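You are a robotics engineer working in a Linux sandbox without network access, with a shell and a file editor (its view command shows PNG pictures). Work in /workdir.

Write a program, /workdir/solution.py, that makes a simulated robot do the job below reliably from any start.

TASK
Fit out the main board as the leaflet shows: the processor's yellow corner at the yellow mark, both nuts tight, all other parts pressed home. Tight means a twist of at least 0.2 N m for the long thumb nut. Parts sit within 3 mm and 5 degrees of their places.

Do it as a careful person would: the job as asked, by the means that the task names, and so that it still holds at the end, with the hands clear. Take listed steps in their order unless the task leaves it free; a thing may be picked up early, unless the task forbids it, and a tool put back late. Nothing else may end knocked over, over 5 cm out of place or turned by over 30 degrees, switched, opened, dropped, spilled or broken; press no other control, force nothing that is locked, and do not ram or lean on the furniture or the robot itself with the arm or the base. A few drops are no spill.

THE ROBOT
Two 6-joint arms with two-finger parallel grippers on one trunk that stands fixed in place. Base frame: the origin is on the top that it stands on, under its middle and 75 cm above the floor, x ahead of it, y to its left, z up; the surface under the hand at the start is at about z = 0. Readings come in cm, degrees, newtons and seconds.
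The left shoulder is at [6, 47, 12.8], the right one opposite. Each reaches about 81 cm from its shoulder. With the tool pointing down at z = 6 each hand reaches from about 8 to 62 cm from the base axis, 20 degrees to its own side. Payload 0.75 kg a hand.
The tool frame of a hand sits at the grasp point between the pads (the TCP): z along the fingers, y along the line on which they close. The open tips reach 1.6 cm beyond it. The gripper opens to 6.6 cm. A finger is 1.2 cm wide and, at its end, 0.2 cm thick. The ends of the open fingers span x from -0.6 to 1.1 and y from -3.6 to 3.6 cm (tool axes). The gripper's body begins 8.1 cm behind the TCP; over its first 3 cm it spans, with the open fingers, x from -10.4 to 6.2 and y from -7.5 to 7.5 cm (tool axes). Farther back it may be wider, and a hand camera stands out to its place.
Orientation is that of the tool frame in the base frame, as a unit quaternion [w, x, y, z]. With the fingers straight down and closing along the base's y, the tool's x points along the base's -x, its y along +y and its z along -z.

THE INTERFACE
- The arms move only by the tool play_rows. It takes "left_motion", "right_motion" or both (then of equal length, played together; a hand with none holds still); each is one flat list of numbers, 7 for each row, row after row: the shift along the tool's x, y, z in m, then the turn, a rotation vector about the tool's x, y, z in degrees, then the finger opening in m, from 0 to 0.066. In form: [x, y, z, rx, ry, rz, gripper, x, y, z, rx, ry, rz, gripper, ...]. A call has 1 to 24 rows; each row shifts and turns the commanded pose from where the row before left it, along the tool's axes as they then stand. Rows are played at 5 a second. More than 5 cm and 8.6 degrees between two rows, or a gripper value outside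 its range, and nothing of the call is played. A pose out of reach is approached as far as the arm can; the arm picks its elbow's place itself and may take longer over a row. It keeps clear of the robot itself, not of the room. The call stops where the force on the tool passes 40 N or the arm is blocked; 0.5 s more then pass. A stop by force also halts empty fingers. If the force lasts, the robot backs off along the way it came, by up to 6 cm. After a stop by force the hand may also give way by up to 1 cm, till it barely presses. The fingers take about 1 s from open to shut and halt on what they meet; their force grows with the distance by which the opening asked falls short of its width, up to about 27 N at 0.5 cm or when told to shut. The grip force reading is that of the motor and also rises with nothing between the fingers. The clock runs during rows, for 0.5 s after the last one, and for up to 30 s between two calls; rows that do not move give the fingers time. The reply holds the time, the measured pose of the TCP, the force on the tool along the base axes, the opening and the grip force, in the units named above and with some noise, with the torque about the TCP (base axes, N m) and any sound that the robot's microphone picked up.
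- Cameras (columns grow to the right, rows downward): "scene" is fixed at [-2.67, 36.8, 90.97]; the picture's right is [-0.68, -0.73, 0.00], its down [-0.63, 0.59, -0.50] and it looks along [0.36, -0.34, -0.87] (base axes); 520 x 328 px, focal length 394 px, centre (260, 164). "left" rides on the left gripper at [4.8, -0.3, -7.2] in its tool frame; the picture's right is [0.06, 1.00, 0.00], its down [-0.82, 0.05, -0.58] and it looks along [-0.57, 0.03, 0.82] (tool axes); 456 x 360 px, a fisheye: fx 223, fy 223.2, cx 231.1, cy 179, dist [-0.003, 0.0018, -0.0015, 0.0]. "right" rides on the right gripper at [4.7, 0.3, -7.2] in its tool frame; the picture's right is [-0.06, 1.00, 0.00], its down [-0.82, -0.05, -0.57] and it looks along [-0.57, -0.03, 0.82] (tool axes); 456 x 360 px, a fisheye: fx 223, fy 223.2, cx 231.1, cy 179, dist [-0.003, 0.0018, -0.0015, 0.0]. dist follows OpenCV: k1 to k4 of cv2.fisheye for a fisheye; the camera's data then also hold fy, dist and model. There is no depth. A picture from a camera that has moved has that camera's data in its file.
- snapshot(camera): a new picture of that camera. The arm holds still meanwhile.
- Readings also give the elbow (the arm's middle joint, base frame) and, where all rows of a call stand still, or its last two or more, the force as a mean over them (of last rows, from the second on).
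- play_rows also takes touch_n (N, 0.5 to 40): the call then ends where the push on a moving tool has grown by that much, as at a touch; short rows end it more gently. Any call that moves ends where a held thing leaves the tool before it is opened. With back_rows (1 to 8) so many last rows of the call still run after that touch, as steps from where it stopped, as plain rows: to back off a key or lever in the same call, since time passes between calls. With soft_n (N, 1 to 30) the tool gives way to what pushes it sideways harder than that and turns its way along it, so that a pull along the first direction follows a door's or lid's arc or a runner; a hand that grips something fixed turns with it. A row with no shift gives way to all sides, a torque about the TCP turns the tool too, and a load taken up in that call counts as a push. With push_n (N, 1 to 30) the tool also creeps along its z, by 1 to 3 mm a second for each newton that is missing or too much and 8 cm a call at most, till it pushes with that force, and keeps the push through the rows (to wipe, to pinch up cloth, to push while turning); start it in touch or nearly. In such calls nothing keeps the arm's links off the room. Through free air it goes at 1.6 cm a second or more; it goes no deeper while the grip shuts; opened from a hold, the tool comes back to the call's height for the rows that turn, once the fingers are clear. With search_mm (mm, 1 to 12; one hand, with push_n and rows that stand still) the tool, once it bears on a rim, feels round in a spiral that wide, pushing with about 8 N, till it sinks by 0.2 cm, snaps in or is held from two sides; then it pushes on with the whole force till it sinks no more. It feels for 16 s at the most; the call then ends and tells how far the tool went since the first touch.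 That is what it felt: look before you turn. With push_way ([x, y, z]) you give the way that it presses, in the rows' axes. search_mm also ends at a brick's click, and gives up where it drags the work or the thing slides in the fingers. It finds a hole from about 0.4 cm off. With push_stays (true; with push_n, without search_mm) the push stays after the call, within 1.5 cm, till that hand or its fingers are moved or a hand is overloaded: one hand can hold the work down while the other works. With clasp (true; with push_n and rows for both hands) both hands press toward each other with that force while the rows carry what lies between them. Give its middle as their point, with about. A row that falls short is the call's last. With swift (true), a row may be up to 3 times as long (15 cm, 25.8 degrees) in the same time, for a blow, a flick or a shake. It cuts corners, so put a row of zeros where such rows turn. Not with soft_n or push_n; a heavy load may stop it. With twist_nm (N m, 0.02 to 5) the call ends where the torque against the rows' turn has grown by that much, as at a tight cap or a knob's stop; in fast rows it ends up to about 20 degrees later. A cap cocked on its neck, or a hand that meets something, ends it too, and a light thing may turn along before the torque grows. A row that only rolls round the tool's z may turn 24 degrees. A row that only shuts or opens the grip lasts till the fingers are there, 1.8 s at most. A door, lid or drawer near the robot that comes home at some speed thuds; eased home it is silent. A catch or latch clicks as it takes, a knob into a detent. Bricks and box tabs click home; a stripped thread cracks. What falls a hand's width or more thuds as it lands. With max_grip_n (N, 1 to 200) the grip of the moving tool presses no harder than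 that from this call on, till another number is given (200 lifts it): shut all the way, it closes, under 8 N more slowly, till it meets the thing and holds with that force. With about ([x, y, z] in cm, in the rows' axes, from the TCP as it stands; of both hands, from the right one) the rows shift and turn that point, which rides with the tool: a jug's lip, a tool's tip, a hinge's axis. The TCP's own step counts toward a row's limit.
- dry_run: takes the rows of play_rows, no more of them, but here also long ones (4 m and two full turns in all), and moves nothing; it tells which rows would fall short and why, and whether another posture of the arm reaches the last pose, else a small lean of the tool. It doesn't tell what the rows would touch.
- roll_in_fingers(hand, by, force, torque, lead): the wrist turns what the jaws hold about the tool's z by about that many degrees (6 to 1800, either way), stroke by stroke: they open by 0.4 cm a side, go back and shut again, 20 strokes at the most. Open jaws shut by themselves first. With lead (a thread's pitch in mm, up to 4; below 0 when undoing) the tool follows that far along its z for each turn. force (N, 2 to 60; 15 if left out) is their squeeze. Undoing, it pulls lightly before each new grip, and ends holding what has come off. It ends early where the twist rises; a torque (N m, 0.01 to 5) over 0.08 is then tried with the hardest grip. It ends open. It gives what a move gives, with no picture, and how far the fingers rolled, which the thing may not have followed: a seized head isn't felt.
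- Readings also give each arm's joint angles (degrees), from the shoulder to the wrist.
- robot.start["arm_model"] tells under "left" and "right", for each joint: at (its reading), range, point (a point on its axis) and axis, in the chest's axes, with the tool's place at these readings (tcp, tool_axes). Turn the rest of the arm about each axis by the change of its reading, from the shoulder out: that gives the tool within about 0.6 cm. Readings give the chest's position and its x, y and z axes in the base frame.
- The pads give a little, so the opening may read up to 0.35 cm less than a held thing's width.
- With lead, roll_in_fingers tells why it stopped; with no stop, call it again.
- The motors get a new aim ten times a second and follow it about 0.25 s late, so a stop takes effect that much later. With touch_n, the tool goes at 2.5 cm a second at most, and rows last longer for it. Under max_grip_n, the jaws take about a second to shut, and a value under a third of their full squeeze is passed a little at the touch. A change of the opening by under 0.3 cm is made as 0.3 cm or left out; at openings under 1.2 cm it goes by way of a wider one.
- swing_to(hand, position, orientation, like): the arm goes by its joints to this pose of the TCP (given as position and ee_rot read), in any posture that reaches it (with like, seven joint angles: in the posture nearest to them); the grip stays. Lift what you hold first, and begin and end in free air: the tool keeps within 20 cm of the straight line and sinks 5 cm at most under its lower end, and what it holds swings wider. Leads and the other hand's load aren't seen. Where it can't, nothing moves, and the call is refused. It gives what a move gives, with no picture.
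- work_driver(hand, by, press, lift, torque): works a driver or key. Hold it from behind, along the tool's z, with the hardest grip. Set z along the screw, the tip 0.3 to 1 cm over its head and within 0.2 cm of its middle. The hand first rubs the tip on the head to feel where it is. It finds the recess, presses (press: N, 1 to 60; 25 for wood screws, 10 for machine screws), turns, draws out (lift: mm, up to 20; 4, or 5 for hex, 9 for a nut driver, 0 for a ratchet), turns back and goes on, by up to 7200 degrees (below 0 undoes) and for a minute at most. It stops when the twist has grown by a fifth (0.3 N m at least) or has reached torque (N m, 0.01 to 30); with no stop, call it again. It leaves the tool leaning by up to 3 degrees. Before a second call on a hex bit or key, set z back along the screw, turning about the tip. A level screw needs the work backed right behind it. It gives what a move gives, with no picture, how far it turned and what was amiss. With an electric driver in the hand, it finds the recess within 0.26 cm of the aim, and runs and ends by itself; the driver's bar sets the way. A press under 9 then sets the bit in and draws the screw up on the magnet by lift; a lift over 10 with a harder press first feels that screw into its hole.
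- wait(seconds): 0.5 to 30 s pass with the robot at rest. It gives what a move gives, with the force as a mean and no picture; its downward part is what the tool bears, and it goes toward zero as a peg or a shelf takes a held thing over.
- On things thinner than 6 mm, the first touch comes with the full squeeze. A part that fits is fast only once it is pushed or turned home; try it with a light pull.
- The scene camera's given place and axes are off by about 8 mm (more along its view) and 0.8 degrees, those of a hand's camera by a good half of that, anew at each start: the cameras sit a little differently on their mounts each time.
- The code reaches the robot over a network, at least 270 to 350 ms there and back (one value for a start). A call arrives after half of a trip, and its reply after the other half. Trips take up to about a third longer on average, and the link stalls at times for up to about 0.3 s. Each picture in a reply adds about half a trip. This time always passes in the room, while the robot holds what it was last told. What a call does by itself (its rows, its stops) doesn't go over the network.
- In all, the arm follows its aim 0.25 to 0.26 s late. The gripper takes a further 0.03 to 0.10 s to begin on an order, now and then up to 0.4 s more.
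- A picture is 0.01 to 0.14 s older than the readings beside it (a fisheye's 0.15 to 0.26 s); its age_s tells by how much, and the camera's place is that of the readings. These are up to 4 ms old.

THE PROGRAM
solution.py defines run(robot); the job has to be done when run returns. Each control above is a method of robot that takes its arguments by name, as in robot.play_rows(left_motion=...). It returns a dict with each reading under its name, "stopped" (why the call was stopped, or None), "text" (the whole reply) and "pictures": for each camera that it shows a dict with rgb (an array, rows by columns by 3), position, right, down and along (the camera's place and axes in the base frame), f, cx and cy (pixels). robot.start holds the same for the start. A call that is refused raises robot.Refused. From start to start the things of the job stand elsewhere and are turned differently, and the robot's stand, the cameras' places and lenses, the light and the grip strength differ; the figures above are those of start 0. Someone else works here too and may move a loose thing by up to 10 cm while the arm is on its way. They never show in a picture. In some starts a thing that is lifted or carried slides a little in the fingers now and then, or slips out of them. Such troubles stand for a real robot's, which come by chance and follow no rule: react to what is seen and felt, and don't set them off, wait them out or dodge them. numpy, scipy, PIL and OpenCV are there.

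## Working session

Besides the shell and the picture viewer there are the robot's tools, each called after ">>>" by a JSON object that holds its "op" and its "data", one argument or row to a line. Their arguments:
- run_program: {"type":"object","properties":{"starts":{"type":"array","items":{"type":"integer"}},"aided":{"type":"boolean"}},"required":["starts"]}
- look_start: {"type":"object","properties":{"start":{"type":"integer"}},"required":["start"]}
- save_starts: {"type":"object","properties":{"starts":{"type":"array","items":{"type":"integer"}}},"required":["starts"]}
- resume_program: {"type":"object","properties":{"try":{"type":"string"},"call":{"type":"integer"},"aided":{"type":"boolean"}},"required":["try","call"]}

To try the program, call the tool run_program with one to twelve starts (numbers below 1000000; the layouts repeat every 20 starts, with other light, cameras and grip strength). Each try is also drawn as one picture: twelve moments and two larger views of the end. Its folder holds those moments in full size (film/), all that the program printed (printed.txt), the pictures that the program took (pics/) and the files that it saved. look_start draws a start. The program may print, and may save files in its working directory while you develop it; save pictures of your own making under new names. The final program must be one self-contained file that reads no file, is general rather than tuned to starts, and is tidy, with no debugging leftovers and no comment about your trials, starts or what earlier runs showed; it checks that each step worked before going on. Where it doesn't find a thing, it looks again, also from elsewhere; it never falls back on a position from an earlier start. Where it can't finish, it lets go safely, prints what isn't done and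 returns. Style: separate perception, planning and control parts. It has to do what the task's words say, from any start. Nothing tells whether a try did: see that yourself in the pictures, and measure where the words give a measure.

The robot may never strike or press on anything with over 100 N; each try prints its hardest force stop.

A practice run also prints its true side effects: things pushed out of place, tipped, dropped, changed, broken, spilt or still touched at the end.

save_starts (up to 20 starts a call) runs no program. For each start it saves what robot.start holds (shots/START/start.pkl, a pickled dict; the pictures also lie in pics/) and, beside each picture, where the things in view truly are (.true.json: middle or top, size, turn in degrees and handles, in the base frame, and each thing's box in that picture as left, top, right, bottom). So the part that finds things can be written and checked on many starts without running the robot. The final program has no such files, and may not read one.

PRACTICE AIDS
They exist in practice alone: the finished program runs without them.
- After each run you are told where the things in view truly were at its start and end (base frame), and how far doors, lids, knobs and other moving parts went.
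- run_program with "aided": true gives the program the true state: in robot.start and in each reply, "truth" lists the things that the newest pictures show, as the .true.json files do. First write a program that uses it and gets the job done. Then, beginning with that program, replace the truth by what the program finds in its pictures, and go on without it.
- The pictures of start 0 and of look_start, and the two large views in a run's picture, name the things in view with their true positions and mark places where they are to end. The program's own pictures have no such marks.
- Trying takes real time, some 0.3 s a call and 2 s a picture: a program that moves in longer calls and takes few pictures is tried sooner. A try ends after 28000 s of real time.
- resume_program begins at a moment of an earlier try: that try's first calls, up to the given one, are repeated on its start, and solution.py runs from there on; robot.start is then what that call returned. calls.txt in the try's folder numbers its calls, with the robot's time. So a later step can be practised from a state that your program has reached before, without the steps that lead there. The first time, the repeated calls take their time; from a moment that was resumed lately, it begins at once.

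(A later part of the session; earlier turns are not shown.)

```bash
cd /workdir/src; cat c_kinematics.py d_camera.py
```

```text
# ======================================================================================
# The arms' kinematics
# ======================================================================================

MOVING_JOINTS = [0, 1, 3, 4, 5, 6]
DOWN = np.diag([-1.0, 1.0, -1.0])


def about(axis, angles):
    """Rotation matrices about coordinate axis 0, 1 or 2, for an array of angles."""
    R = np.zeros(np.shape(angles) + (3, 3))
    i, j = (axis + 1) % 3, (axis + 2) % 3
    R[..., axis, axis] = 1
    R[..., i, i] = R[..., j, j] = np.cos(angles)
    R[..., j, i] = np.sin(angles)
    R[..., i, j] = -np.sin(angles)
    return R


class Chain:
    """One arm as its motors read it, in the base frame. All methods take arrays of postures or poses."""

    FLANGE = turn(Y, 90)
    OUTPOSTS = np.array([(0, 0, 1.5), (0, -4, -2), (0, 4, -2), (0, -7, -9), (0, 7, -9), (6, 0, -8.5), (-11, 0, -11), (0, 0, -14), (0, 0, -20)])

    def __init__(self, model, chest):
        at, ranges, points, axes = (np.array(model[k], float)[MOVING_JOINTS] for k in ("at", "range", "point", "axis"))
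        hand = np.sign(axes[0, 2])
        self.signs = np.array([hand, 1, 1, hand, 1, hand])
        self.low, self.high = np.radians(ranges.T)
        self.shoulder = points[1] + chest
        upper = points[2] - points[1]
        self.upper = np.linalg.norm(upper)
        self.rake = np.arctan2(upper @ np.cross(axes[1], Z), upper[2]) - np.radians(at[1])
        self.fore = np.linalg.norm(points[4] - points[2])
        self.hand = np.linalg.norm(model["tcp"] - points[4])

    def links(self, q):
        """Elbow, wrist, the forearm's and the wrist's axes and the tool's pose."""
        q = np.moveaxis(np.asarray(q, float), -1, 0)
        waist = about(2, q[0])
        elbow = self.shoulder + self.upper * (waist @ about(1, q[1] + self.rake))[..., 2]
        forearm = waist @ about(1, q[1] + q[2] - np.pi / 2) @ about(0, q[3])
        wrist = elbow + self.fore * forearm[..., 0]
        M = np.zeros(q.shape[1:] + (4, 4))
        M[..., :3, :3] = forearm @ about(1, q[4]) @ about(0, q[5]) @ self.FLANGE
        M[..., :3, 3], M[..., 3, 3] = wrist + self.hand * M[..., :3, 2], 1
        return elbow, wrist, waist, forearm, M

    def forward(self, q):
        return self.links(q)[-1]

    def inverse(self, M):
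        """The posture with the elbow up and the wrist bent down; out of reach the elbow is NaN."""
        w = M[..., :3, 3] - self.hand * M[..., :3, 2] - self.shoulder
        out, span = np.hypot(w[..., 0], w[..., 1]), np.linalg.norm(w, axis=-1)
        with np.errstate(invalid="ignore"):
            raised = np.arccos((self.upper ** 2 + span ** 2 - self.fore ** 2) / (2 * self.upper * span))
            bend = np.arccos((span ** 2 - self.upper ** 2 - self.fore ** 2) / (2 * self.upper * self.fore))
        q0 = np.arctan2(w[..., 1], w[..., 0])
        q1 = np.arctan2(out, w[..., 2]) - raised - self.rake
        q2 = bend + self.rake
        R = np.swapaxes(about(2, q0) @ about(1, q1 + q2 - np.pi / 2), -1, -2) @ M[..., :3, :3] @ self.FLANGE.T
        q3, q5 = np.arctan2(R[..., 1, 0], -R[..., 2, 0]), np.arctan2(R[..., 0, 1], R[..., 0, 2])
        return np.stack([q0, q1, q2, q3, np.arccos(np.clip(R[..., 0, 0], -1, 1)), q5], -1)

    def margin(self, q):
        """About how many degrees a posture keeps from the joints' ends, a stretched elbow, a straight wrist and the arm itself."""
        low = np.maximum(self.low, np.radians([-77, -90, 26, -100, 12, -180]))
        high = np.minimum(self.high, np.radians([77, 90, 170, 100, 180, 180]))
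        margin = np.array(np.degrees(np.nan_to_num(np.minimum(q - low, high - q), nan=-1.0).min(-1)))
        folded = (margin > 0) & (q[..., 2] > np.radians(125))
        elbow, _, _, _, M = self.links(q[folded])
        points = self.OUTPOSTS @ np.swapaxes(M[:, :3, :3], 1, 2) + M[:, None, :3, 3] - self.shoulder
        upper = (elbow - self.shoulder)[:, None] / self.upper
        along = (points * upper).sum(-1, keepdims=True).clip(0, self.upper)
        gaps = np.minimum(np.linalg.norm(points - along * upper, axis=-1) - 7.5, np.linalg.norm(points + 11 * Z, axis=-1) - 14.5)
        margin[folded] = np.minimum(margin[folded], 3 * gaps.min(1, initial=99))
        return margin

    def load(self, q):
        """Roughly the torques that the arm's own weight puts on its joints, in N m."""
        elbow, wrist, waist, forearm, M = self.links(q)
        hand = M[..., :3, 3] - 11 * M[..., :3, 2] - 0.8 * M[..., :3, 0]
        masses = [(1, 0.8, (self.shoulder + elbow) / 2), (2, 0.75, (elbow + wrist) / 2), (5, 0.8, hand)]
        joints = [(self.shoulder, waist[..., 2]), (self.shoulder, waist[..., 1]), (elbow, waist[..., 1]),
                  (wrist, forearm[..., 0]), (wrist, forearm[..., 1]), (wrist, M[..., :3, 2])]
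        return np.stack([sum((np.cross(centre - point, -0.098 * mass * Z) * axis).sum(-1)
                             for last, mass, centre in masses if last >= j)
                         for j, (point, axis) in enumerate(joints)], -1)
# ======================================================================================
# Perception: pictures, and fitting models to their edges
# ======================================================================================

OPPONENT = np.array([[0.33, 0.34, 0.33], [1.0, -1.0, 0.0], [0.5, 0.5, -1.0]])


class Lens:
    """A fisheye lens."""

    def __init__(self, picture):
        self.f = np.array([picture["f"], picture["fy"]])
        self.c = np.array([picture["cx"], picture["cy"]])
        self.k = np.r_[np.array(picture["dist"])[::-1], 1.0]
        self.height, self.width = picture["rgb"].shape[:2]
        pixels = np.dstack(np.meshgrid(np.arange(self.width), np.arange(self.height)))
        self.grid = self.rays(pixels)
        self.usable = np.linalg.norm(pixels - self.c, axis=-1) < 0.49 * self.width

    def project(self, points):
        r = np.hypot(points[..., 0], points[..., 1]) + 1e-12
        theta = np.arctan2(r, points[..., 2])
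        return points[..., :2] * (theta * np.polyval(self.k, theta ** 2) / r)[..., None] * self.f + self.c

    def rays(self, pixels):
        xy = (np.asarray(pixels, float) - self.c) / self.f
        d = np.linalg.norm(xy, axis=-1) + 1e-12
        theta = d
        for _ in range(3):
            theta = d / np.polyval(self.k, theta ** 2)
        return np.concatenate([xy * (np.sin(theta) / d)[..., None], np.cos(theta)[..., None]], -1)


@dataclass
class View:
    """A picture with its lens, the camera's pose and the pixels that show the room rather than the hand."""
    rgb: np.ndarray
    lens: Lens
    pose: np.ndarray
    free: np.ndarray
    located: bool = False
    gain: np.ndarray = field(default_factory=lambda: np.ones(3, np.float32))

    def project(self, points):
        return self.lens.project((np.asarray(points) - self.pose[:3, 3]) @ self.pose[:3, :3])

    def rays(self, pixels):
        return self.lens.rays(pixels) @ self.pose[:3, :3].T

    def shows(self, pixels):
        u, v = np.moveaxis(np.round(pixels).astype(int), -1, 0)
        inside = (u >= 0) & (u < self.lens.width) & (v >= 0) & (v < self.lens.height)
        return inside & self.free[v * inside, u * inside]

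    def sample(self, pixels, image=None):
        pixels = pixels.astype(np.float32)
        image = self.rgb if image is None else image
        return self.gain * cv2.remap(image, pixels[..., 0], pixels[..., 1], cv2.INTER_LINEAR, borderMode=cv2.BORDER_REPLICATE)


def shaded(hits):
    """The colour to expect where rays hit: faces that look up are the brightest."""
    return hits.colour * (0.5 + 0.5 * hits.normal[:, 2:3])


@dataclass
class Edges:
    """Visible edge points of a solid in one view: their indices, and the change of colour to expect across them."""
    index: np.ndarray
    contrast: np.ndarray


def edge_frames(view, solid, M, index):
    """World points, their pixels and the edges' unit normals in the picture."""
    points = apply(M, solid.points[index])
    pixels = view.project(points)
    along = unit(view.project(points + 0.01 * solid.tangents[index] @ M[:3, :3].T) - pixels)
    return points, pixels, along[:, ::-1] * [-1, 1]


def visible_edges(view, solid, M, others):
    eye = view.pose[:3, 3]
    sight = unit(apply(inv(M), eye) - solid.points)
    facing = (np.einsum("nfk,nk->nf", solid.flanks, sight) > 0).sum(1)
    across = np.abs((solid.tangents * sight).sum(1)) < 0.95
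    index = np.flatnonzero(np.where(solid.smooth, facing == 1, facing > 0) & across)
    index = index[view.shows(view.project(apply(M, solid.points[index])))]
    points, pixels, normals = edge_frames(view, solid, M, index)
    hits = cast([(solid, M)] + others, eye, view.rays(np.vstack([pixels - 0.7 * normals, pixels + 0.7 * normals])))
    n, distance = len(index), np.linalg.norm(points - eye, axis=1)
    depth, own = hits.depth.reshape(2, n), hits.body.reshape(2, n) == 0
    slack = np.where(solid.smooth[index], 0.05, 0.025) * distance
    seen = (own & (np.abs(depth - distance) < slack)).any(0) & (depth > distance - slack).all(0)
    colours = shaded(hits) @ OPPONENT.T
    contrast = colours[n:] - colours[:n]
    seen &= np.linalg.norm(contrast, axis=1) > 10
    return Edges(index[seen], contrast[seen])


def measure_edges(view, solid, M, edges, reach):
    """Looks up to reach pixels across each edge point for the expected change of colour.

    Returns the points, how their offsets change with their world positions, the offsets found and their weights."""
    points, pixels, normals = edge_frames(view, solid, M, edges.index)
    if not len(points):
        return points, points, np.zeros(0), np.zeros(0)
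    steps = np.arange(-reach - 1.5, reach + 1.51, 0.5)
    lines = pixels[:, None] + steps[:, None] * normals[:, None]
    along = normals[:, None, ::-1] * [-1, 1]
    strip = sum(view.sample(lines + s * along) for s in (-1, 0, 1)) / 3
    level = np.einsum("nsc,nc->ns", strip, unit(edges.contrast) @ OPPONENT)
    rise = level[:, 3:] + level[:, 2:-1] - level[:, 1:-2] - level[:, :-3]
    rise = (rise[:, 1:] + rise[:, :-1]) / 4
    free = view.shows(lines)
    before, middle, after = rise[:, :-2], rise[:, 1:-1], rise[:, 2:]
    expected = np.linalg.norm(edges.contrast, axis=1)
    strength = np.minimum(middle / (0.4 * expected[:, None] + 4), 1 + middle / 1e3)
    peaks = np.where((middle >= before) & (middle > after) & free[:, :-6] & free[:, 6:], strength, 0)
    best = (peaks * np.exp(-0.7 * (steps[3:-3] / reach) ** 2)).argmax(1)
    rows = np.arange(len(best))
    a, b, c = before[rows, best], middle[rows, best], after[rows, best]
    offsets = steps[3:-3][best] + 0.25 * np.clip((a - c) / np.minimum(a - 2 * b + c, -1e-6), -1, 1)
    weights = np.where(peaks[rows, best] > 0.2, peaks[rows, best], 0) * np.minimum(b / 25, 1)
    gradient = np.stack([((view.project(points + 0.01 * e) - pixels) * normals).sum(1) / 0.01 for e in (X, Y, Z)], 1)
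    return points, gradient, offsets, weights


def robust_step(J, offsets, weights, scale, information, error):
    """Gauss-Newton step that mostly ignores offsets beyond scale, drawn toward error by the given information.

    Returns the step and the information that the offsets hold."""
    step = np.zeros(J.shape[1])
    for s in (3 * scale, 2 * scale, scale, scale):
        w = weights / (1 + ((offsets - J @ step) / s) ** 2) ** 2 / max(scale, 0.7) ** 2
        H = J.T @ (J * w[:, None])
        step = np.linalg.solve(H + information, J.T @ (w * offsets) + information @ error)
    return step, H


def spread(cm, degrees):
    """Information matrix of a pose that is known to so many cm and degrees."""
    return np.diag(1 / np.r_[np.broadcast_to(cm, 3), np.radians(np.broadcast_to(degrees, 3))] ** 2)


@dataclass
class Fit:
    """A fitted pose, its information matrix and the share of the model's edge points that the pictures bear out."""
    pose: np.ndarray
    information: np.ndarray
    support: float
    count: int


def fit_pose(views, solid, M, others, information, reaches=(6, 4, 3, 2, 2), prior=None):
    """Refines the pose M of a solid, which stands among the other bodies, from its edges in the views."""
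    prior = M if prior is None else prior
    drawn, H, support, count = None, np.zeros((6, 6)), 0.0, 0
    for reach in reaches:
        if drawn is None or angle(inv(drawn) @ M) > 3 or np.linalg.norm(drawn[:3, 3] - M[:3, 3]) > 0.3:
            drawn, edges = M, [visible_edges(view, solid, M, others) for view in views]
        found = [measure_edges(view, solid, M, e, reach) for view, e in zip(views, edges)]
        points, gradient, offsets, weights = (np.concatenate(column) for column in zip(*found))
        J = np.hstack([gradient, np.cross(points - M[:3, 3], gradient)])
        step, H = robust_step(J, offsets, weights, 0.35 * reach, information, difference(prior, M))
        M, count = nudge(M, step), len(offsets)
        support = (np.minimum(2 * weights, 1) * (np.abs(offsets - J @ step) < 1)).sum() / max(count, 10)
    return Fit(M, H, support, count)
```

```bash
cd /workdir/src; cat e_calibration.py f_scene.py
```

```text
# ======================================================================================
# Perception: where the hands and their cameras truly are
# ======================================================================================

SIDES = ("left", "right")


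class Calibration:
    """Maps motor readings to true poses in the kit's frame, and learns that map from pictures.

    Its numbers are the base's place, then for each arm the joints' offsets, their give under load and
    the error of the camera's mount."""

    ARM = np.r_[np.radians([1.0, 0.8, 0.8, 2, 2, 2]), np.radians([0.001, 0.06, 0.12, 0.5, 0.5, 0.01]),
                [0.4] * 3, np.radians([0.5] * 3)]
    SIGMA = np.r_[3, 3, 0.1, np.radians([0.05, 0.05, 3]), ARM, ARM]
    UNMODELLED = np.linalg.inv(spread(0.04, 0.12))

    def __init__(self, chains, mounts):
        self.chains, self.mounts = chains, mounts
        self.stand = np.eye(4)
        self.x = np.zeros(len(self.SIGMA))
        self.covariance = np.diag(self.SIGMA ** 2)
        self.records = []

    def _terms(self, side, x):
        x = self.x if x is None else x
        own = x[6:].reshape(2, -1)[SIDES.index(side)]
        return nudge(self.stand, x[:6]), own[:6], own[6:12], own[12:]

    def base(self):
        return self._terms(SIDES[0], None)[0]

    def tool(self, side, q, x=None):
        base, offsets, give, _ = self._terms(side, x)
        chain = self.chains[side]
        return base @ chain.forward(q + offsets + give * chain.load(q))

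    def mount(self, side, x=None):
        return nudge(self.mounts[side], self._terms(side, x)[3])

    def camera(self, side, q, x=None):
        return self.tool(side, q, x) @ self.mount(side, x)

    def posture(self, side, M):
        """The readings at which the tool truly is at M."""
        base, offsets, give, _ = self._terms(side, None)
        chain = self.chains[side]
        q = chain.inverse(inv(base) @ M) - offsets
        return q - give * chain.load(q)

    def _slopes(self, predict):
        """Poses predicted from the present numbers, and how they change with each number."""
        now = predict(self.x)
        slopes = np.zeros(now.shape[:-2] + (6, len(self.x)))
        for k, step in enumerate(np.diag(self.SIGMA) * 1e-3):
            moved = predict(self.x + step)
            W = moved[..., :3, :3] @ np.swapaxes(now[..., :3, :3], -1, -2)
            slopes[..., :3, k] = (moved[..., :3, 3] - now[..., :3, 3]) / step[k]
            slopes[..., 3:, k] = W[..., [2, 0, 1], [1, 2, 0]] / step[k]
        return now, slopes

    def doubt(self, side, q):
        """Covariance of the camera's predicted pose."""
        J = self._slopes(lambda x: self.camera(side, q, x))[1]
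        return J @ self.covariance @ J.T + self.UNMODELLED

    def learn(self, side, q, M, information):
        """Takes in a camera pose seen at readings q, or with q None a camera's pose on its tool."""
        floor = self.UNMODELLED if q is not None else np.linalg.inv(spread(0.02, 0.1))
        self.records.append((side, q, M, np.linalg.solve(np.eye(6) + information @ floor, information)))
        groups = [[r for r in self.records if r[0] == s and (r[1] is None) == fixed] for s in SIDES for fixed in (0, 1)]
        groups = [g for g in groups if g]

        def predict(x):
            return np.concatenate([np.tile(self.mount(g[0][0], x), (len(g), 1, 1)) if g[0][1] is None
                                   else self.camera(g[0][0], np.array([r[1] for r in g]), x) for g in groups])

        for _ in range(2):
            H, b = np.diag(self.SIGMA ** -2), -self.x / self.SIGMA ** 2
            for (_, _, seen, W), predicted, J in zip(sum(groups, []), *self._slopes(predict)):
                error = difference(seen, predicted)
                if seen is not M:
                    W = W / (1 + error @ W @ error / 15)
                H, b = H + J.T @ W @ J, b + J.T @ W @ error
            self.covariance = np.linalg.inv(H)
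            self.x = self.x + self.covariance @ b


def plan_view(view, centre, half, cell, height):
    """The picture as seen from above on a level plane, and where it is valid; rows run along x."""
    ticks = np.arange(-half, half + cell / 2, cell)
    points = np.dstack(np.meshgrid(ticks + centre[0], ticks + centre[1], [height], indexing="ij"))
    pixels = view.project(points)
    return view.sample(pixels), view.shows(pixels), points


def find_kit(view):
    """Rough pose of the kit in the frame of the view's pose, by matching the board's look from above."""
    cell = 0.4
    image, valid, points = plan_view(view, view.pose[:2, 3], 44, cell, BOARD_TOP)
    red = np.log(image[..., 0] + 20)
    valid = valid.astype(np.float32)
    local = cv2.GaussianBlur(red * valid, (0, 0), 12) / (cv2.GaussianBlur(valid, (0, 0), 12) + 1e-3)
    red = np.clip(red - local, -0.5, 0.5) * valid
    ticks = np.arange(-45, 46) * cell
    eye = np.array([0, 0, 500.0])
    floor = np.dstack(np.meshgrid(ticks, ticks, [BOARD_TOP], indexing="ij")).reshape(-1, 3)
    look = np.log(cast([(KIT, np.eye(4))] + GROUND, eye, unit(floor - eye)).colour[:, 0] + 20).reshape(91, 91)
    near = ((np.abs(floor[:, 0]) < 12) & (np.abs(floor[:, 1]) < 15)).reshape(91, 91)
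    look = ((look - cv2.GaussianBlur(look, (0, 0), 12)) * near).astype(np.float32)
    found = []
    for yaw in range(0, 360, 3):
        turned = cv2.warpAffine(look, cv2.getRotationMatrix2D((45, 45), yaw, 1), (91, 91))
        _, score, _, (j, i) = cv2.minMaxLoc(cv2.matchTemplate(red, turned, cv2.TM_CCORR))
        found.append((score, yaw, points[i + 45, j + 45] * [1, 1, 0]))
    _, yaw, place = max(found, key=lambda f: f[0])
    return [pose(turn(Z, yaw + flip), place) for flip in (0, 180)]


def best_shifts(view, solid, M, edges, radius, count):
    """The shifts in the picture, up to radius pixels, at which the model's edges match best."""
    keep = np.linspace(0, len(edges.index) - 1, min(len(edges.index), 500)).astype(int)
    _, pixels, normals = edge_frames(view, solid, M, edges.index[keep])
    stride = max(1.0, radius / 12)
    smooth = cv2.GaussianBlur(view.rgb, (0, 0), 0.8 * stride)
    shifts = np.dstack(np.meshgrid(*[np.arange(-12, 13) * stride] * 2)).reshape(-1, 2)
    shifts = shifts[np.linalg.norm(shifts, axis=1) <= radius]
    places = pixels[:, None] + shifts
    change = view.sample(places + stride * normals[:, None], smooth) - view.sample(places - stride * normals[:, None], smooth)
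    rise = np.einsum("nsc,nc->ns", change, unit(edges.contrast[keep]) @ OPPONENT)
    score = (np.tanh(rise / (0.5 * np.linalg.norm(edges.contrast[keep], axis=1))[:, None]) * view.shows(places)).sum(0)
    best = []
    for _ in range(count):
        best.append(shifts[score.argmax()])
        score[np.linalg.norm(shifts - best[-1], axis=1) < 3 * stride] = -1e9
    return best


def locate_camera(view, solid, covariance, others):
    """Fits the camera's pose to the edges of a solid at the origin, starting from the view's pose and its covariance."""
    guess, eye = view.pose, np.eye(4)
    lever = np.eye(6)
    lever[:3, 3:] = np.cross(guess[:3, 3], np.eye(3)).T
    information = np.linalg.inv(lever @ covariance @ lever.T)
    blur = view.lens.f[0] * np.sqrt(np.trace(covariance[:3, :3]) / guess[2, 3] ** 2 + np.trace(covariance[3:, 3:]))
    starts, reaches = [eye], (4, 2.5, 2)
    if blur > 5:
        edges = visible_edges(view, solid, eye, others)
        if len(edges.index) < 50:
            return Fit(guess, np.zeros((6, 6)), 0.0, 0)
        middle = view.project(solid.points[edges.index].mean(0))
        starts = [shift(guess[:3, 3]) @ pose(between(view.rays(middle), view.rays(middle + s))) @ shift(-guess[:3, 3])
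                  for s in best_shifts(view, solid, eye, edges, min(2.5 * blur, 45), 2)]
        reaches = (14, 10, 10, 7, 7, 5, 4, 3, 2, 2) if blur > 12 else (7, 5, 4, 3, 2, 2)
    best = None
    for start in starts:
        fit = fit_pose([view], solid, start, others, information, reaches, prior=eye)
        if best is None or fit.support > best.support:
            best = fit
        if best.support > 0.6:
            break
    back = np.linalg.inv(lever)
    return Fit(inv(best.pose) @ guess, lever.T @ best.information @ lever, best.support, best.count)


def read_pose(reply, side):
    w, x, y, z = reply[side + "_ee_rot"]
    return pose(Rotation.from_quat([x, y, z, w]).as_matrix(), reply[side + "_position"])


def read_camera(picture):
    axes = np.c_[picture["right"], picture["down"], picture["along"]]
    return pose(Rotation.from_matrix(axes).as_matrix(), picture["position"])


class Eyes:
    """Turns the hands' pictures into views with true poses and even colours, and keeps the calibration up to date."""

    def __init__(self, start, chains):
        pictures = start["pictures"]
        self.lenses = {side: Lens(pictures[side]) for side in SIDES}
        mounts = {side: inv(read_pose(start, side)) @ read_camera(pictures[side]) for side in SIDES}
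        self.calibration = Calibration(chains, mounts)
        self.gains = {side: np.ones(3) for side in SIDES}
        self.trims = {side: np.eye(4) for side in SIDES}

    def readings(self, side, picture):
        return self.calibration.chains[side].inverse(read_camera(picture) @ inv(self.calibration.mounts[side]))

    def see_fingers(self, side, picture, opening):
        """Learns from the sight of the empty fingers how the camera sits on the hand."""
        lens = self.lenses[side]
        view = View(np.array(picture["rgb"], np.uint8), lens, self.calibration.mount(side), lens.usable)
        fit = locate_camera(view, Solid(finger_pieces(opening, FINGER[:2]), 0.1), np.linalg.inv(spread(0.3, 0.5)), [])
        if fit.support > 0.45:
            self.calibration.learn(side, None, fit.pose, fit.information)

    def raw_view(self, side, picture, opening):
        lens, mount = self.lenses[side], self.calibration.mount(side)
        coarse = lens.grid[::2, ::2]
        hits = cast([(Solid(finger_pieces(opening), 100), np.eye(4))], mount[:3, 3], coarse.reshape(-1, 3) @ mount[:3, :3].T)
        fingers = cv2.resize((hits.body == 0).reshape(coarse.shape[:2]).astype(np.uint8), (lens.width, lens.height))
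        free = lens.usable & (cv2.dilate(fingers, np.ones((7, 7))) == 0)
        return View(np.array(picture["rgb"], np.uint8), lens, self.calibration.camera(side, self.readings(side, picture)), free)

    def find_stand(self, side, picture, opening):
        """Looks for the kit with nothing known of its place; tells whether it was found."""
        calibration, found = self.calibration, []
        calibration.stand = np.eye(4)
        for kit in find_kit(self.raw_view(side, picture, opening)):
            calibration.stand = inv(kit)
            view = self.raw_view(side, picture, opening)
            found.append((locate_camera(view, KIT, calibration.doubt(side, self.readings(side, picture)), GROUND), inv(kit)))
        fit, calibration.stand = max(found, key=lambda f: f[0].support)
        return fit.support > 0.5 and fit.count > 300

    def develop(self, side, picture, opening, bodies, learn=True):
        """The view that a picture gives; bodies are the parts that may hide the kit."""
        calibration, q = self.calibration, self.readings(side, picture)
        view = self.raw_view(side, picture, opening)
        fit = locate_camera(view, KIT, calibration.doubt(side, q), bodies + GROUND)
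        view.located = fit.support > 0.45 and fit.count > 150
        if view.located:
            if learn:
                calibration.learn(side, q, fit.pose, fit.information)
            model, W = calibration.camera(side, q), np.linalg.inv(calibration.doubt(side, q))
            view.pose = nudge(model, np.linalg.solve(W + fit.information, fit.information @ difference(fit.pose, model)))
        self.trims[side] = view.pose @ inv(calibration.camera(side, q))
        self.balance(side, view, bodies)
        return view

    def balance(self, side, view, bodies):
        """Scales the picture's colours so that mat, table and board have their known ones."""
        rays, seen = view.lens.grid[::7, ::7][view.free[::7, ::7]], view.rgb[::7, ::7][view.free[::7, ::7]]
        rays = rays @ view.pose[:3, :3].T
        hits = cast([(KIT, np.eye(4))] + bodies + GROUND, view.pose[:3, 3], rays)
        places = view.pose[:3, 3] + rays * hits.depth[:, None]
        usable = (hits.normal[:, 2] > 0.9) & (np.abs(places[:, :2] - [-6, 0]) < [24, 37]).all(1) & (seen.max(1) < 253)
        for surfaces in ([MAT], [MAT, TABLE, LAMINATE]):
            chosen = usable & (hits.colour[:, None] == np.array(surfaces)).all(2).any(1)
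            if chosen.sum() > 120:
                self.gains[side] = np.median(hits.colour[chosen] / (seen[chosen] + 0.5), axis=0)
                break
        view.gain = self.gains[side].astype(np.float32)

    def tool(self, side, q):
        return self.trims[side] @ self.calibration.tool(side, q)

    def posture(self, side, M):
        return self.calibration.posture(side, inv(self.trims[side]) @ M)
# ======================================================================================
# Perception: what stands where
# ======================================================================================

CELL, CORNER, CELLS = 0.1, np.array([-36.0, -56.0]), (740, 1120)


def cell_of(points):
    index = ((points[..., :2] - CORNER) / CELL + 0.5).astype(np.int32)
    return np.clip(index[..., 0], 0, CELLS[0] - 1), np.clip(index[..., 1], 0, CELLS[1] - 1)


def raise_heights(heights, solid, M):
    """Draws the top of a solid into a map of heights."""
    for piece in solid.pieces:
        corners, normals = apply(M, piece.corners), piece.normals @ M[:3, :3].T
        (i0, j0), (i1, j1) = cell_of(corners.min(0)), cell_of(corners.max(0))
        x, y = CORNER[0] + CELL * np.arange(i0, i1 + 1)[:, None], CORNER[1] + CELL * np.arange(j0, j1 + 1)
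        top, bottom = np.full((len(x), len(y)), corners[:, 2].max()), np.full((len(x), len(y)), -1e3)
        for normal, offset in zip(normals, piece.offsets + normals @ M[:3, 3] + 0.01):
            z = (offset - normal[0] * x - normal[1] * y) / (normal[2] if abs(normal[2]) > 1e-5 else 1e-5)
            top, bottom = (top, np.maximum(bottom, z)) if normal[2] < -1e-5 else (np.minimum(top, z), bottom)
        window = heights[i0:i1 + 1, j0:j1 + 1]
        window[:] = np.where(top >= bottom, np.maximum(window, top), window)
    return heights


class Tints:
    """Pixels as brightness and two hues, ready to be compared with colours."""

    def __init__(self, rgb):
        self.level, self.a, self.b = np.moveaxis(rgb @ OPPONENT.T.astype(np.float32), -1, 0)
        clipped = np.maximum(rgb.max(-1) - 225, 0)
        self.weight = (2.5 + 0.01 * self.level + 0.075 * np.hypot(self.a, self.b) + 0.1 * clipped) ** -2

    def unlike(self, colour, darkest=0.4):
        """Squared error of each pixel against a colour, in any light from darkest on and with some sheen."""
        level, a, b = np.moveaxis(np.asarray(colour, np.float32) @ OPPONENT.T.astype(np.float32), -1, 0)
        light = (level * self.level / 400 + (a * self.a + b * self.b) * self.weight) / (level ** 2 / 400 + (a * a + b * b) * self.weight)
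        light = np.clip(light, darkest, 1.2)
        sheen = self.level - light * level
        return (sheen / np.where(sheen > 0, 22, 10)) ** 2 + ((self.a - light * a) ** 2 + (self.b - light * b) ** 2) * self.weight


@dataclass(eq=False)
class Part:
    """A part: its pose, if known, the place to look for it, the views taken since it last moved,
    whether its pose is beyond doubt, whether it has been snapped or screwed home, and the step that it has done."""
    kind: Kind
    pose: np.ndarray = None
    place: np.ndarray = None
    views: list = field(default_factory=list)
    sure: bool = False
    fast: bool = False
    step: str = None

    def middle(self):
        return apply(self.pose, self.kind.middle())

    def doubt(self):
        """Notes that the part may have moved."""
        self.place, self.views, self.sure = self.middle(), [], False

    def lose(self):
        self.doubt()
        self.place[2], self.pose = min(self.place[2], BOARD_TOP), None


class Scene:
    """The parts, and the heights of everything else that a hand could meet."""

    def __init__(self):
        self.parts = [Part(kind) for _, kind, _ in STEPS]
        self.floor = raise_heights(np.zeros(CELLS, np.float32), KIT, np.eye(4))
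        self.open_ground = cv2.dilate((self.floor[::5, ::5] > 0).astype(np.uint8), np.ones((21, 21))) > 0
        self.blanket = 7.0
        self.clutter = self.clutter_heights()

    def bodies(self, without=None):
        return [(part.kind.solid, part.pose) for part in self.parts if part.pose is not None and part is not without]

    def clutter_heights(self):
        """Wherever a wide patch of ground is not known to be open, something steep is taken to stand."""
        closed = cv2.morphologyEx((~self.open_ground).astype(np.uint8), cv2.MORPH_OPEN, np.ones((19, 19)))
        inward = cv2.distanceTransform(closed, cv2.DIST_L2, 5) * 5 * CELL
        return cv2.resize(np.minimum(1.8 * inward, 26), CELLS[::-1])

    def map_ground(self, views, base):
        """Marks as open the ground where the views show bare table; the robot's base stands at the given pose."""
        x, y = (CORNER[k] + CELL * np.arange(2, CELLS[k], 5) for k in (0, 1))
        ground = np.dstack(np.meshgrid(x, y, [0.0], indexing="ij"))
        votes = np.zeros(ground.shape[:2])
        for view in views:
            pixels = view.project(ground)
            near = np.linalg.norm(ground - view.pose[:3, 3], axis=-1) < 2.6 * view.pose[2, 3]
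            bare = view.shows(pixels) & near & (Tints(view.sample(pixels)).unlike(TABLE, 0.55) < 9)
            votes += cv2.morphologyEx(bare.astype(np.uint8), cv2.MORPH_OPEN, np.ones((3, 3)))
        mat = cv2.dilate((self.floor[2::5, 2::5] > 0).astype(np.uint8), np.ones((5, 5))) > 0
        patches = cv2.connectedComponents(((votes > 0) | mat).astype(np.uint8), connectivity=4)[1]
        self.open_ground = patches == patches[mat][0]
        self.blanket, self.clutter = 0.0, raise_heights(self.clutter_heights(), STANDS, base)

    def heights(self, without=None):
        heights = self.floor.copy()
        for solid, M in self.bodies(without):
            raise_heights(heights, solid, M)
        return heights
```

```bash
cd /workdir/src; cat g_finding.py h_tracking.py
```

```text
# ======================================================================================
# Perception: finding the parts
# ======================================================================================

SQUARE_TURNS = Rotation.create_group("O").as_matrix()


def sphere_points(count):
    z = 1 - (2 * np.arange(count) + 1) / count
    a = np.arange(count) * np.pi * (3 - np.sqrt(5))
    return np.c_[np.sqrt(1 - z * z) * np.cos(a), np.sqrt(1 - z * z) * np.sin(a), z]


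def facing(direction):
    """Two unit vectors across a direction."""
    right = unit(np.cross(direction, X if abs(direction[2]) > 0.9 else Z))
    return right, np.cross(direction, right)


def square(centre, axes, half, count):
    ticks = np.linspace(-half, half, count)
    return centre + ticks[:, None, None] * axes[0] + ticks[None, :, None] * axes[1]


class Looks:
    """How a kind of part looks from all sides: points of its skin about its middle, their colours, and the area."""

    WAYS = sphere_points(160)

    def __init__(self, kind):
        solid, middle = kind.solid, kind.middle()
        self.palette = np.unique([piece.colour for piece in solid.pieces], axis=0)
        self.radius = np.linalg.norm(solid.corners - middle, axis=1).max()
        points, colours, areas = [], [], []
        for way in self.WAYS:
            eye = middle + 30 * way
            rays = unit(square(middle, facing(way), self.radius, 56).reshape(-1, 3) - eye)
            hits = cast([(solid, np.eye(4))], eye, rays)
            on = np.flatnonzero(hits.body == 0)
            areas.append(len(on) * (2 * self.radius / 55) ** 2)
            on = on[(np.arange(110) * 0.618034 % 1 * len(on)).astype(int)]
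            points.append(eye + rays[on] * hits.depth[on, None] - middle)
            colours.append(np.abs(hits.colour[on, None] - self.palette).sum(2).argmin(1))
        self.points, self.colours, self.areas = np.array(points, np.float32), np.array(colours), np.array(areas)
        self.outline = np.vstack([solid.corners, solid.points[::max(1, len(solid.points) // 60)]]) - middle


looks_of = functools.cache(Looks)


def all_rests(kind):
    return (np.array(kind.rests)[:, None] @ kind.symmetries()).reshape(-1, 4, 4)[:, :3, :3]


def evidence(view, points, colours, bodies, slack):
    """For a grid of points: how much each colour explains the picture better than what is known to lie behind, from -1 to 1.

    Also tells which points are in sight, counting those up to slack behind a known body."""
    eye, pixels = view.pose[:3, 3], view.project(points)
    tints, (n, m) = Tints(view.sample(pixels)), points.shape[:2]
    hits = cast(bodies, eye, unit(points - eye).reshape(-1, 3))
    behind = np.pad(hits.colour.reshape(n, m, 3).astype(np.float32), ((1, 1), (1, 1), (0, 0)), "edge")
    usual = [tints.unlike(behind[i:i + n, j:j + m]) for i, j in ((1, 1), (0, 0), (0, 2), (2, 0), (2, 2))]
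    printed = np.where((behind[1:-1, 1:-1] == LAMINATE).all(-1), tints.unlike(WHITE, 0.45), 99)
    usual = np.minimum(np.min(usual + [printed], axis=0), 10)
    seen = view.shows(pixels) & (hits.depth.reshape(n, m) > np.linalg.norm(points - eye, axis=-1) - slack)
    errors = [np.minimum(tints.unlike(colour, 0.28), tints.unlike(np.minimum(1.15 * np.array(colour) + 55, 250), 0.85) + 1.5)
              for colour in colours]
    return (usual - np.minimum(errors, 11)) / 10 * seen, seen


class Chart:
    """Where, seen from above, the telltale colours of some kinds stand out in a set of views."""

    STEP = 4

    def __init__(self, scene, views, kinds):
        x, y = (CORNER[k] + CELL * np.arange(CELLS[k]) for k in (0, 1))
        inner = np.s_[np.searchsorted(x, -31):np.searchsorted(x, 25):self.STEP, np.searchsorted(y, -45):np.searchsorted(y, 45):self.STEP]
        ground = cv2.morphologyEx(scene.floor, cv2.MORPH_OPEN, np.ones((31, 31)))
        self.points = np.dstack([*np.meshgrid(x[inner[0]], y[inner[1]], indexing="ij"), ground[inner] + 0.9])
        bodies, total, weight = [(KIT, np.eye(4))] + scene.bodies() + GROUND, 0, 0.3
        for view in views:
            maps, seen = evidence(view, self.points, [kind.tell for kind in kinds], bodies, 0.5)
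            offset = view.pose[:3, 3] - self.points
            near = 400 * offset[..., 2] ** 2 / np.linalg.norm(offset, axis=-1) ** 4 * seen
            total, weight = total + np.maximum(maps, -0.3) * near, weight + near
        clear = cv2.dilate(scene.clutter[inner], np.ones((7, 7))) < 0.5
        self.layers = dict(zip(kinds, (total / weight * clear).astype(np.float32)))

    def places(self, kind, bodies, count):
        """The likeliest places for a kind, leaving out what the bodies account for."""
        layer, radius = self.layers[kind].copy(), looks_of(kind).radius
        for solid, M in bodies:
            gap = solid.clearance(apply(inv(M), self.points.reshape(-1, 3))).reshape(layer.shape)
            layer[gap < 0.7] = 0
        size = np.sqrt(looks_of(kind).areas.mean()) / (self.STEP * CELL)
        score = cv2.GaussianBlur(layer, (0, 0), 0.35 * size) - 0.6 * np.maximum(cv2.GaussianBlur(layer, (0, 0), size), 0)
        while count and score.max() > 0:
            place, count = self.points[np.unravel_index(score.argmax(), score.shape)], count - 1
            score[np.linalg.norm(self.points - place, axis=-1) < 0.6 + 0.7 * radius] = -1
            yield place


def best_views(views, place, count):
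    """The nearest views of a place, from different sides as far as may be."""
    left = [view for view in views if view.shows(view.project(place + np.vstack([np.eye(3), -np.eye(3)]))).sum() > 3]
    chosen = []

    def worth(view):
        offset = view.pose[:3, 3] - place
        apart = min([np.linalg.norm(unit(offset) - unit(other.pose[:3, 3] - place)) for other in chosen] + [0.6])
        return (0.4 + apart) / np.linalg.norm(offset) ** 1.5

    while left and len(chosen) < count:
        chosen.append(left.pop(int(np.argmax([worth(view) for view in left]))))
    return chosen


class Patches:
    """The evidence for a kind's colours round one place in several views, for scoring many poses at once."""

    SIZE = 72

    def __init__(self, kind, place, views, bodies):
        self.looks, self.place, self.patches = looks_of(kind), place, []
        self.half = 1.4 * self.looks.radius + 1.0
        for view in views:
            eye = view.pose[:3, 3]
            axes = facing(unit(place - eye))
            maps, seen = evidence(view, square(place, axes, self.half, self.SIZE), self.looks.palette, bodies, self.looks.radius)
            self.patches.append((eye, np.c_[axes[0], axes[1], unit(place - eye)], maps.astype(np.float32), seen))
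        self.weights = unit([1 / np.linalg.norm(place - eye) for eye, *_ in self.patches]) ** 2

    def score(self, R, middles):
        """The area that the pictures bear out, for arrays of rotations and middles; and the area in sight."""
        looks, found, shown = self.looks, 0, 0
        for weight, (eye, axes, maps, seen) in zip(self.weights, self.patches):
            way = (np.einsum("ni,nij->nj", eye - middles, R) @ looks.WAYS.T).argmax(1)
            local = looks.points[way] @ (np.swapaxes(R, 1, 2) @ axes).astype(np.float32) + ((middles - eye) @ axes)[:, None]
            scale = np.linalg.norm(self.place - eye) * (self.SIZE - 1) / (2 * self.half) / local[..., 2]
            i, j = (np.clip(local[..., k] * scale + self.SIZE / 2, 0, self.SIZE - 1).astype(np.int32) for k in (0, 1))
            found = found + weight * looks.areas[way] * maps[looks.colours[way], i, j].mean(1)
            shown = shown + weight * looks.areas[way] * seen[i, j].mean(1)
        return found, shown


def distinct(kind, R, order, count, degrees):
    """The first few of the ordered rotations that differ from each other, however the part is turned about."""
    chosen, free = [], np.ones(len(R), bool)
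    while free[order].any() and len(chosen) < count:
        chosen.append(order[free[order].argmax()])
        for S in kind.symmetries():
            free &= np.einsum("nij,ij->n", R, R[chosen[-1]] @ S[:3, :3]) < 1 + 2 * np.cos(np.radians(degrees))
    return chosen


def rough_poses(kind, patches, heights, rng):
    """A few different poses near the patches' place that explain the colours best."""
    looks = patches.looks

    def judge(R, middles, settle):
        outline = looks.outline @ np.swapaxes(R, 1, 2) + middles[:, None]
        afloat = (outline[..., 2] - heights[cell_of(outline)]).min(1)
        middles[:, 2] -= afloat * settle
        afloat = afloat * (1 - settle)
        return patches.score(R, middles)[0] - looks.areas.mean() * np.maximum(0.15 * (afloat - 0.1), -0.5 * (afloat + 0.1)).clip(0)

    count = 2400
    upright = np.vstack([SQUARE_TURNS[rng.integers(0, 24, count // 4)], rng.choice(all_rests(kind), 3 * count // 4)])
    R = about(2, rng.uniform(0, 2 * np.pi, count)) @ upright
    R[::2] = Rotation.from_rotvec(rng.normal(0, 0.3, (count // 2, 3))).as_matrix() @ R[::2]
    middles = patches.place + rng.normal(0, 0.12 * looks.radius + 0.1, (count, 3))
    scores = judge(R, middles, np.ones(count))
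    for keep, size in ((24, 1.0), (24, 0.8), (16, 0.6), (16, 0.45), (10, 0.35), (10, 0.25), (6, 0.18), (6, 0.12)):
        chosen, tries = distinct(kind, R, np.argsort(-scores), keep, 25), 700 // keep
        R, middles = np.repeat(R[chosen], tries, 0), np.repeat(middles[chosen], tries, 0)
        change = rng.normal(0, size, (len(R), 6)) * (rng.random((len(R), 6)) < 0.6) * (np.arange(len(R)) % tries > 0)[:, None]
        R = Rotation.from_rotvec(0.2 * change[:, 3:]).as_matrix() @ R
        middles = middles + (0.1 * looks.radius + 0.1) * change[:, :3]
        scores = judge(R, middles, (np.arange(len(R)) % 2).astype(float))
    chosen = [k for k in distinct(kind, R, np.argsort(-scores), 6, 25) if scores[k] > 0.7 * scores.max() > 0]
    return [pose(R[k], middles[k] - R[k] @ kind.middle()) for k in chosen]


@dataclass
class Sighting:
    """A pose that a part may have, and how well colours and edges bear it out, each up to 1."""
    kind: Kind
    pose: np.ndarray
    colour: float
    edges: float
    resting: bool = False

    def merit(self):
        return self.edges + 0.7 * min(self.colour, 0.6) + 0.3 * self.colour + 0.05 * self.resting

    def trust(self):
        """Like merit, but for telling the part from other things of its colour."""
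        return self.edges + min(self.colour, 0.25)

    def sure(self):
        return self.trust() > 0.72 and self.colour > 0.1


def settled(kind, M, heights):
    """The nearest pose in which the part rests on the level ground under it, and the information that resting gives."""
    up, ups = M[2, :3], all_rests(kind)[:, 2]
    free = [Z]
    if kind.rolls():
        ups[:, :2] = np.linalg.norm(ups[:, :2], axis=1, keepdims=True) * unit(up[:2])
        free += [unit(M[:3, 2] * [1, 1, 0])] if abs(up[2]) < 0.9 else []
    R, middle = between(M[:3, :3] @ ups[(ups @ up).argmax()], Z) @ M[:3, :3], apply(M, kind.middle())
    outline = looks_of(kind).outline @ R.T + middle
    middle[2] += np.median(heights[cell_of(outline)]) - outline[:, 2].min()
    information = spread([0.3, 0.3, 0.03], 0.7)
    information[3:, 3:] *= np.eye(3) - 0.995 * np.transpose(free) @ free
    return pose(R, middle - R @ kind.middle()), information


def refine(kind, M, views, bodies, patches=None, reaches=(5, 4, 3, 2, 2), information=None):
    """Fits a part's pose to its edges and judges the result."""
    fit = fit_pose(views, kind.solid, M, bodies, spread(0.3, 8) if information is None else information, reaches)
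    middle = apply(fit.pose, kind.middle())
    found, shown = (patches or Patches(kind, middle, views, bodies)).score(fit.pose[None, :3, :3], middle[None])
    return Sighting(kind, fit.pose, found[0] / (shown[0] + 0.1 * looks_of(kind).areas.mean()), fit.support, information is not None)


def best_of(kind, poses, views, bodies, heights, patches=None):
    """The best sighting that some rough poses lead to, left free or made to rest."""
    found = [Sighting(kind, M, 0, 0) for M in poses]
    for keep, reaches in ((3, (5, 4, 3, 2, 2)), (1, (4, 3, 2, 2))):
        starts = [start for s in found for start in ((s.pose, None), settled(kind, s.pose, heights))]
        found = sorted((refine(kind, M, views, bodies, patches, reaches, W) for M, W in starts), key=Sighting.merit)[-keep:]
    return found[0] if found else None


def sight(kind, place, views, bodies, heights, rng):
    """The best sighting of a kind of part near a place, or None."""
    views = best_views(views, place, 5)
    if not views:
        return None
    patches = Patches(kind, place, views, bodies)
    packed = [shift(p) @ pose(turn(Z, a)) for p in kind.packed if np.linalg.norm(p + kind.middle() - place) < 0.1
              for a in range(0, 360 // min(kind.turns, 4), 90 if kind is PROCESSOR else 180)]
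    return best_of(kind, packed or rough_poses(kind, patches, heights, rng), views, bodies, heights, patches)


def overlaps(sighting, bodies):
    inner = 0.8 * (sighting.kind.solid.points - sighting.kind.middle()) + sighting.kind.middle()
    return any((solid.clearance(apply(inv(M) @ sighting.pose, inner)) < 0).mean() > 0.15 for solid, M in bodies)


def find_parts(scene, parts, views, rng):
    """Places those of the parts that the views show; big ones first, as they hide others."""
    missing = sorted(parts, key=lambda part: -looks_of(part.kind).areas.mean())
    chart = Chart(scene, views, list({part.kind: None for part in missing}))
    for part in missing:
        known, best = scene.bodies(), None
        heights = cv2.erode(scene.heights(), np.ones((3, 3)))
        for place in itertools.chain([p + part.kind.middle() for p in part.kind.packed], chart.places(part.kind, known, 5)):
            found = sight(part.kind, place, views, [(KIT, np.eye(4))] + known + GROUND, heights, rng)
            if found and not overlaps(found, known) and (best is None or found.trust() > best.trust()):
                best = found
            if best and best.sure():
                break
        if best and best.trust() > 0.55 and best.colour > 0.05:
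            part.pose, part.views, part.sure = best.pose, best_views(views, apply(best.pose, part.kind.middle()), 4), best.sure()
            part.place = part.middle()
# ======================================================================================
# Perception: keeping track of a part, on the table and in the hand
# ======================================================================================


def surroundings(scene, part):
    return [(KIT, np.eye(4))] + scene.bodies(part) + GROUND


def confirm(scene, part, view):
    """Refines a resting part's pose with one more view; tells whether the view shows it where it was."""
    kind, bodies, heights = part.kind, surroundings(scene, part), cv2.erode(scene.heights(part), np.ones((3, 3)))
    alone = refine(kind, part.pose, [view], bodies, reaches=(6, 4, 3, 2), information=spread(0.1, 2.5))
    if alone.trust() < 0.55 or alone.colour < 0.05:
        return False
    views = best_views(part.views, part.middle(), 3) + [view]
    found = best_of(kind, [alone.pose], views, bodies, heights)
    part.pose, part.views, part.sure = found.pose, views, found.sure()
    return True


class Hold:
    """A part in a hand, and how well its pose between the fingers is known."""

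    PADS = TIP - 0.5 * Z
    FRESH = np.linalg.inv(spread([0.07, 0.03, 0.07], [1.0, 2.5, 1.0]))
    SLIPPED = np.linalg.inv(spread([0.35, 0.04, 0.35], [1.5, 12, 1.5]))

    def __init__(self, side, part, planned, tool):
        """The pads square the part up as they close; what else the tool is off by stays."""
        off = difference(inv(part.pose @ planned.poses[0] @ shift(self.PADS)) @ tool @ shift(self.PADS), np.eye(4))
        kept = shift(self.PADS) @ nudge(np.eye(4), off * [1, 0, 1, 0, 1, 0]) @ shift(-self.PADS)
        self.side, self.part, self.misses = side, part, 0
        self.grasp = Grasps(planned.poses @ kept, planned.widths, planned.costs)
        self.covariance = self.FRESH + self.rolling(10)

    def rolling(self, degrees):
        axis = np.r_[0, 0, 0, self.grasp.poses[0, 2, :3]]
        return np.outer(axis, axis) * np.radians(degrees) ** 2 * self.part.kind.rolls()

    def carried(self, tool):
        return tool @ inv(self.grasp.poses[0])

    def tool_for(self, site):
        return site @ self.grasp.poses[0]

    def update(self, scene, view, tool):
        """Takes in a view from the holding hand; tells whether it shows the part."""
        kind, M, bodies = self.part.kind, self.carried(tool), surroundings(scene, self.part)
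        R, lever = tool[:3, :3], M[:3, 3] - apply(tool, self.PADS)
        spin = np.block([[R, np.cross(lever, R.T).T * -1], [np.zeros((3, 3)), R]])

        def best_fit(starts, covariance, reaches):
            information = np.linalg.inv(spin @ covariance @ spin.T)
            return max((fit_pose([view], kind.solid, nudge(M, spin @ start), bodies, information, reaches) for start in starts),
                       key=lambda fit: fit.support)

        prior = self.covariance + 0.3 * self.FRESH
        fit = best_fit([np.zeros(6)], prior, (5, 4, 3, 2, 2))
        if fit.support < 0.8:
            loose = self.SLIPPED + self.rolling(25)
            starts = [np.r_[x, 0, z, 0, a, 0] for x, z in ((0, 0), (0, 0.5), (0.4, 0.2), (-0.4, 0.2), (0, -0.4), (0, -0.9)) for a in (-0.25, 0, 0.25)]
            if kind.rolls() and kind is not NUT:
                starts += [np.r_[0, 0, 0, a * self.grasp.poses[0, 2, :3]] for a in np.radians([-30, -15, 15, 30, 45])]
            slipped = best_fit(starts, loose, (8, 6, 4, 3, 2, 2, 2))
            if slipped.support > fit.support + 0.12:
                fit, prior = slipped, loose
        self.fit = fit
        if fit.support < 0.3:
            return False
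        sight = np.r_[unit(self.PADS - CAMERA_PLACE), 0, 0, 0]
        unmodelled = np.linalg.inv(spread(0.015, 0.8)) + np.outer(sight, sight) * 0.1 ** 2
        H = spin.T @ fit.information @ spin
        H, change = np.linalg.solve(np.eye(6) + H @ unmodelled, H), np.linalg.solve(spin, difference(fit.pose, M))
        self.covariance = np.linalg.inv(np.linalg.inv(prior) + H)
        self.change = self.covariance @ H @ change
        self.part.pose = nudge(M, spin @ self.covariance @ H @ change)
        self.grasp.poses = (inv(self.part.pose) @ tool)[None]
        return True
```

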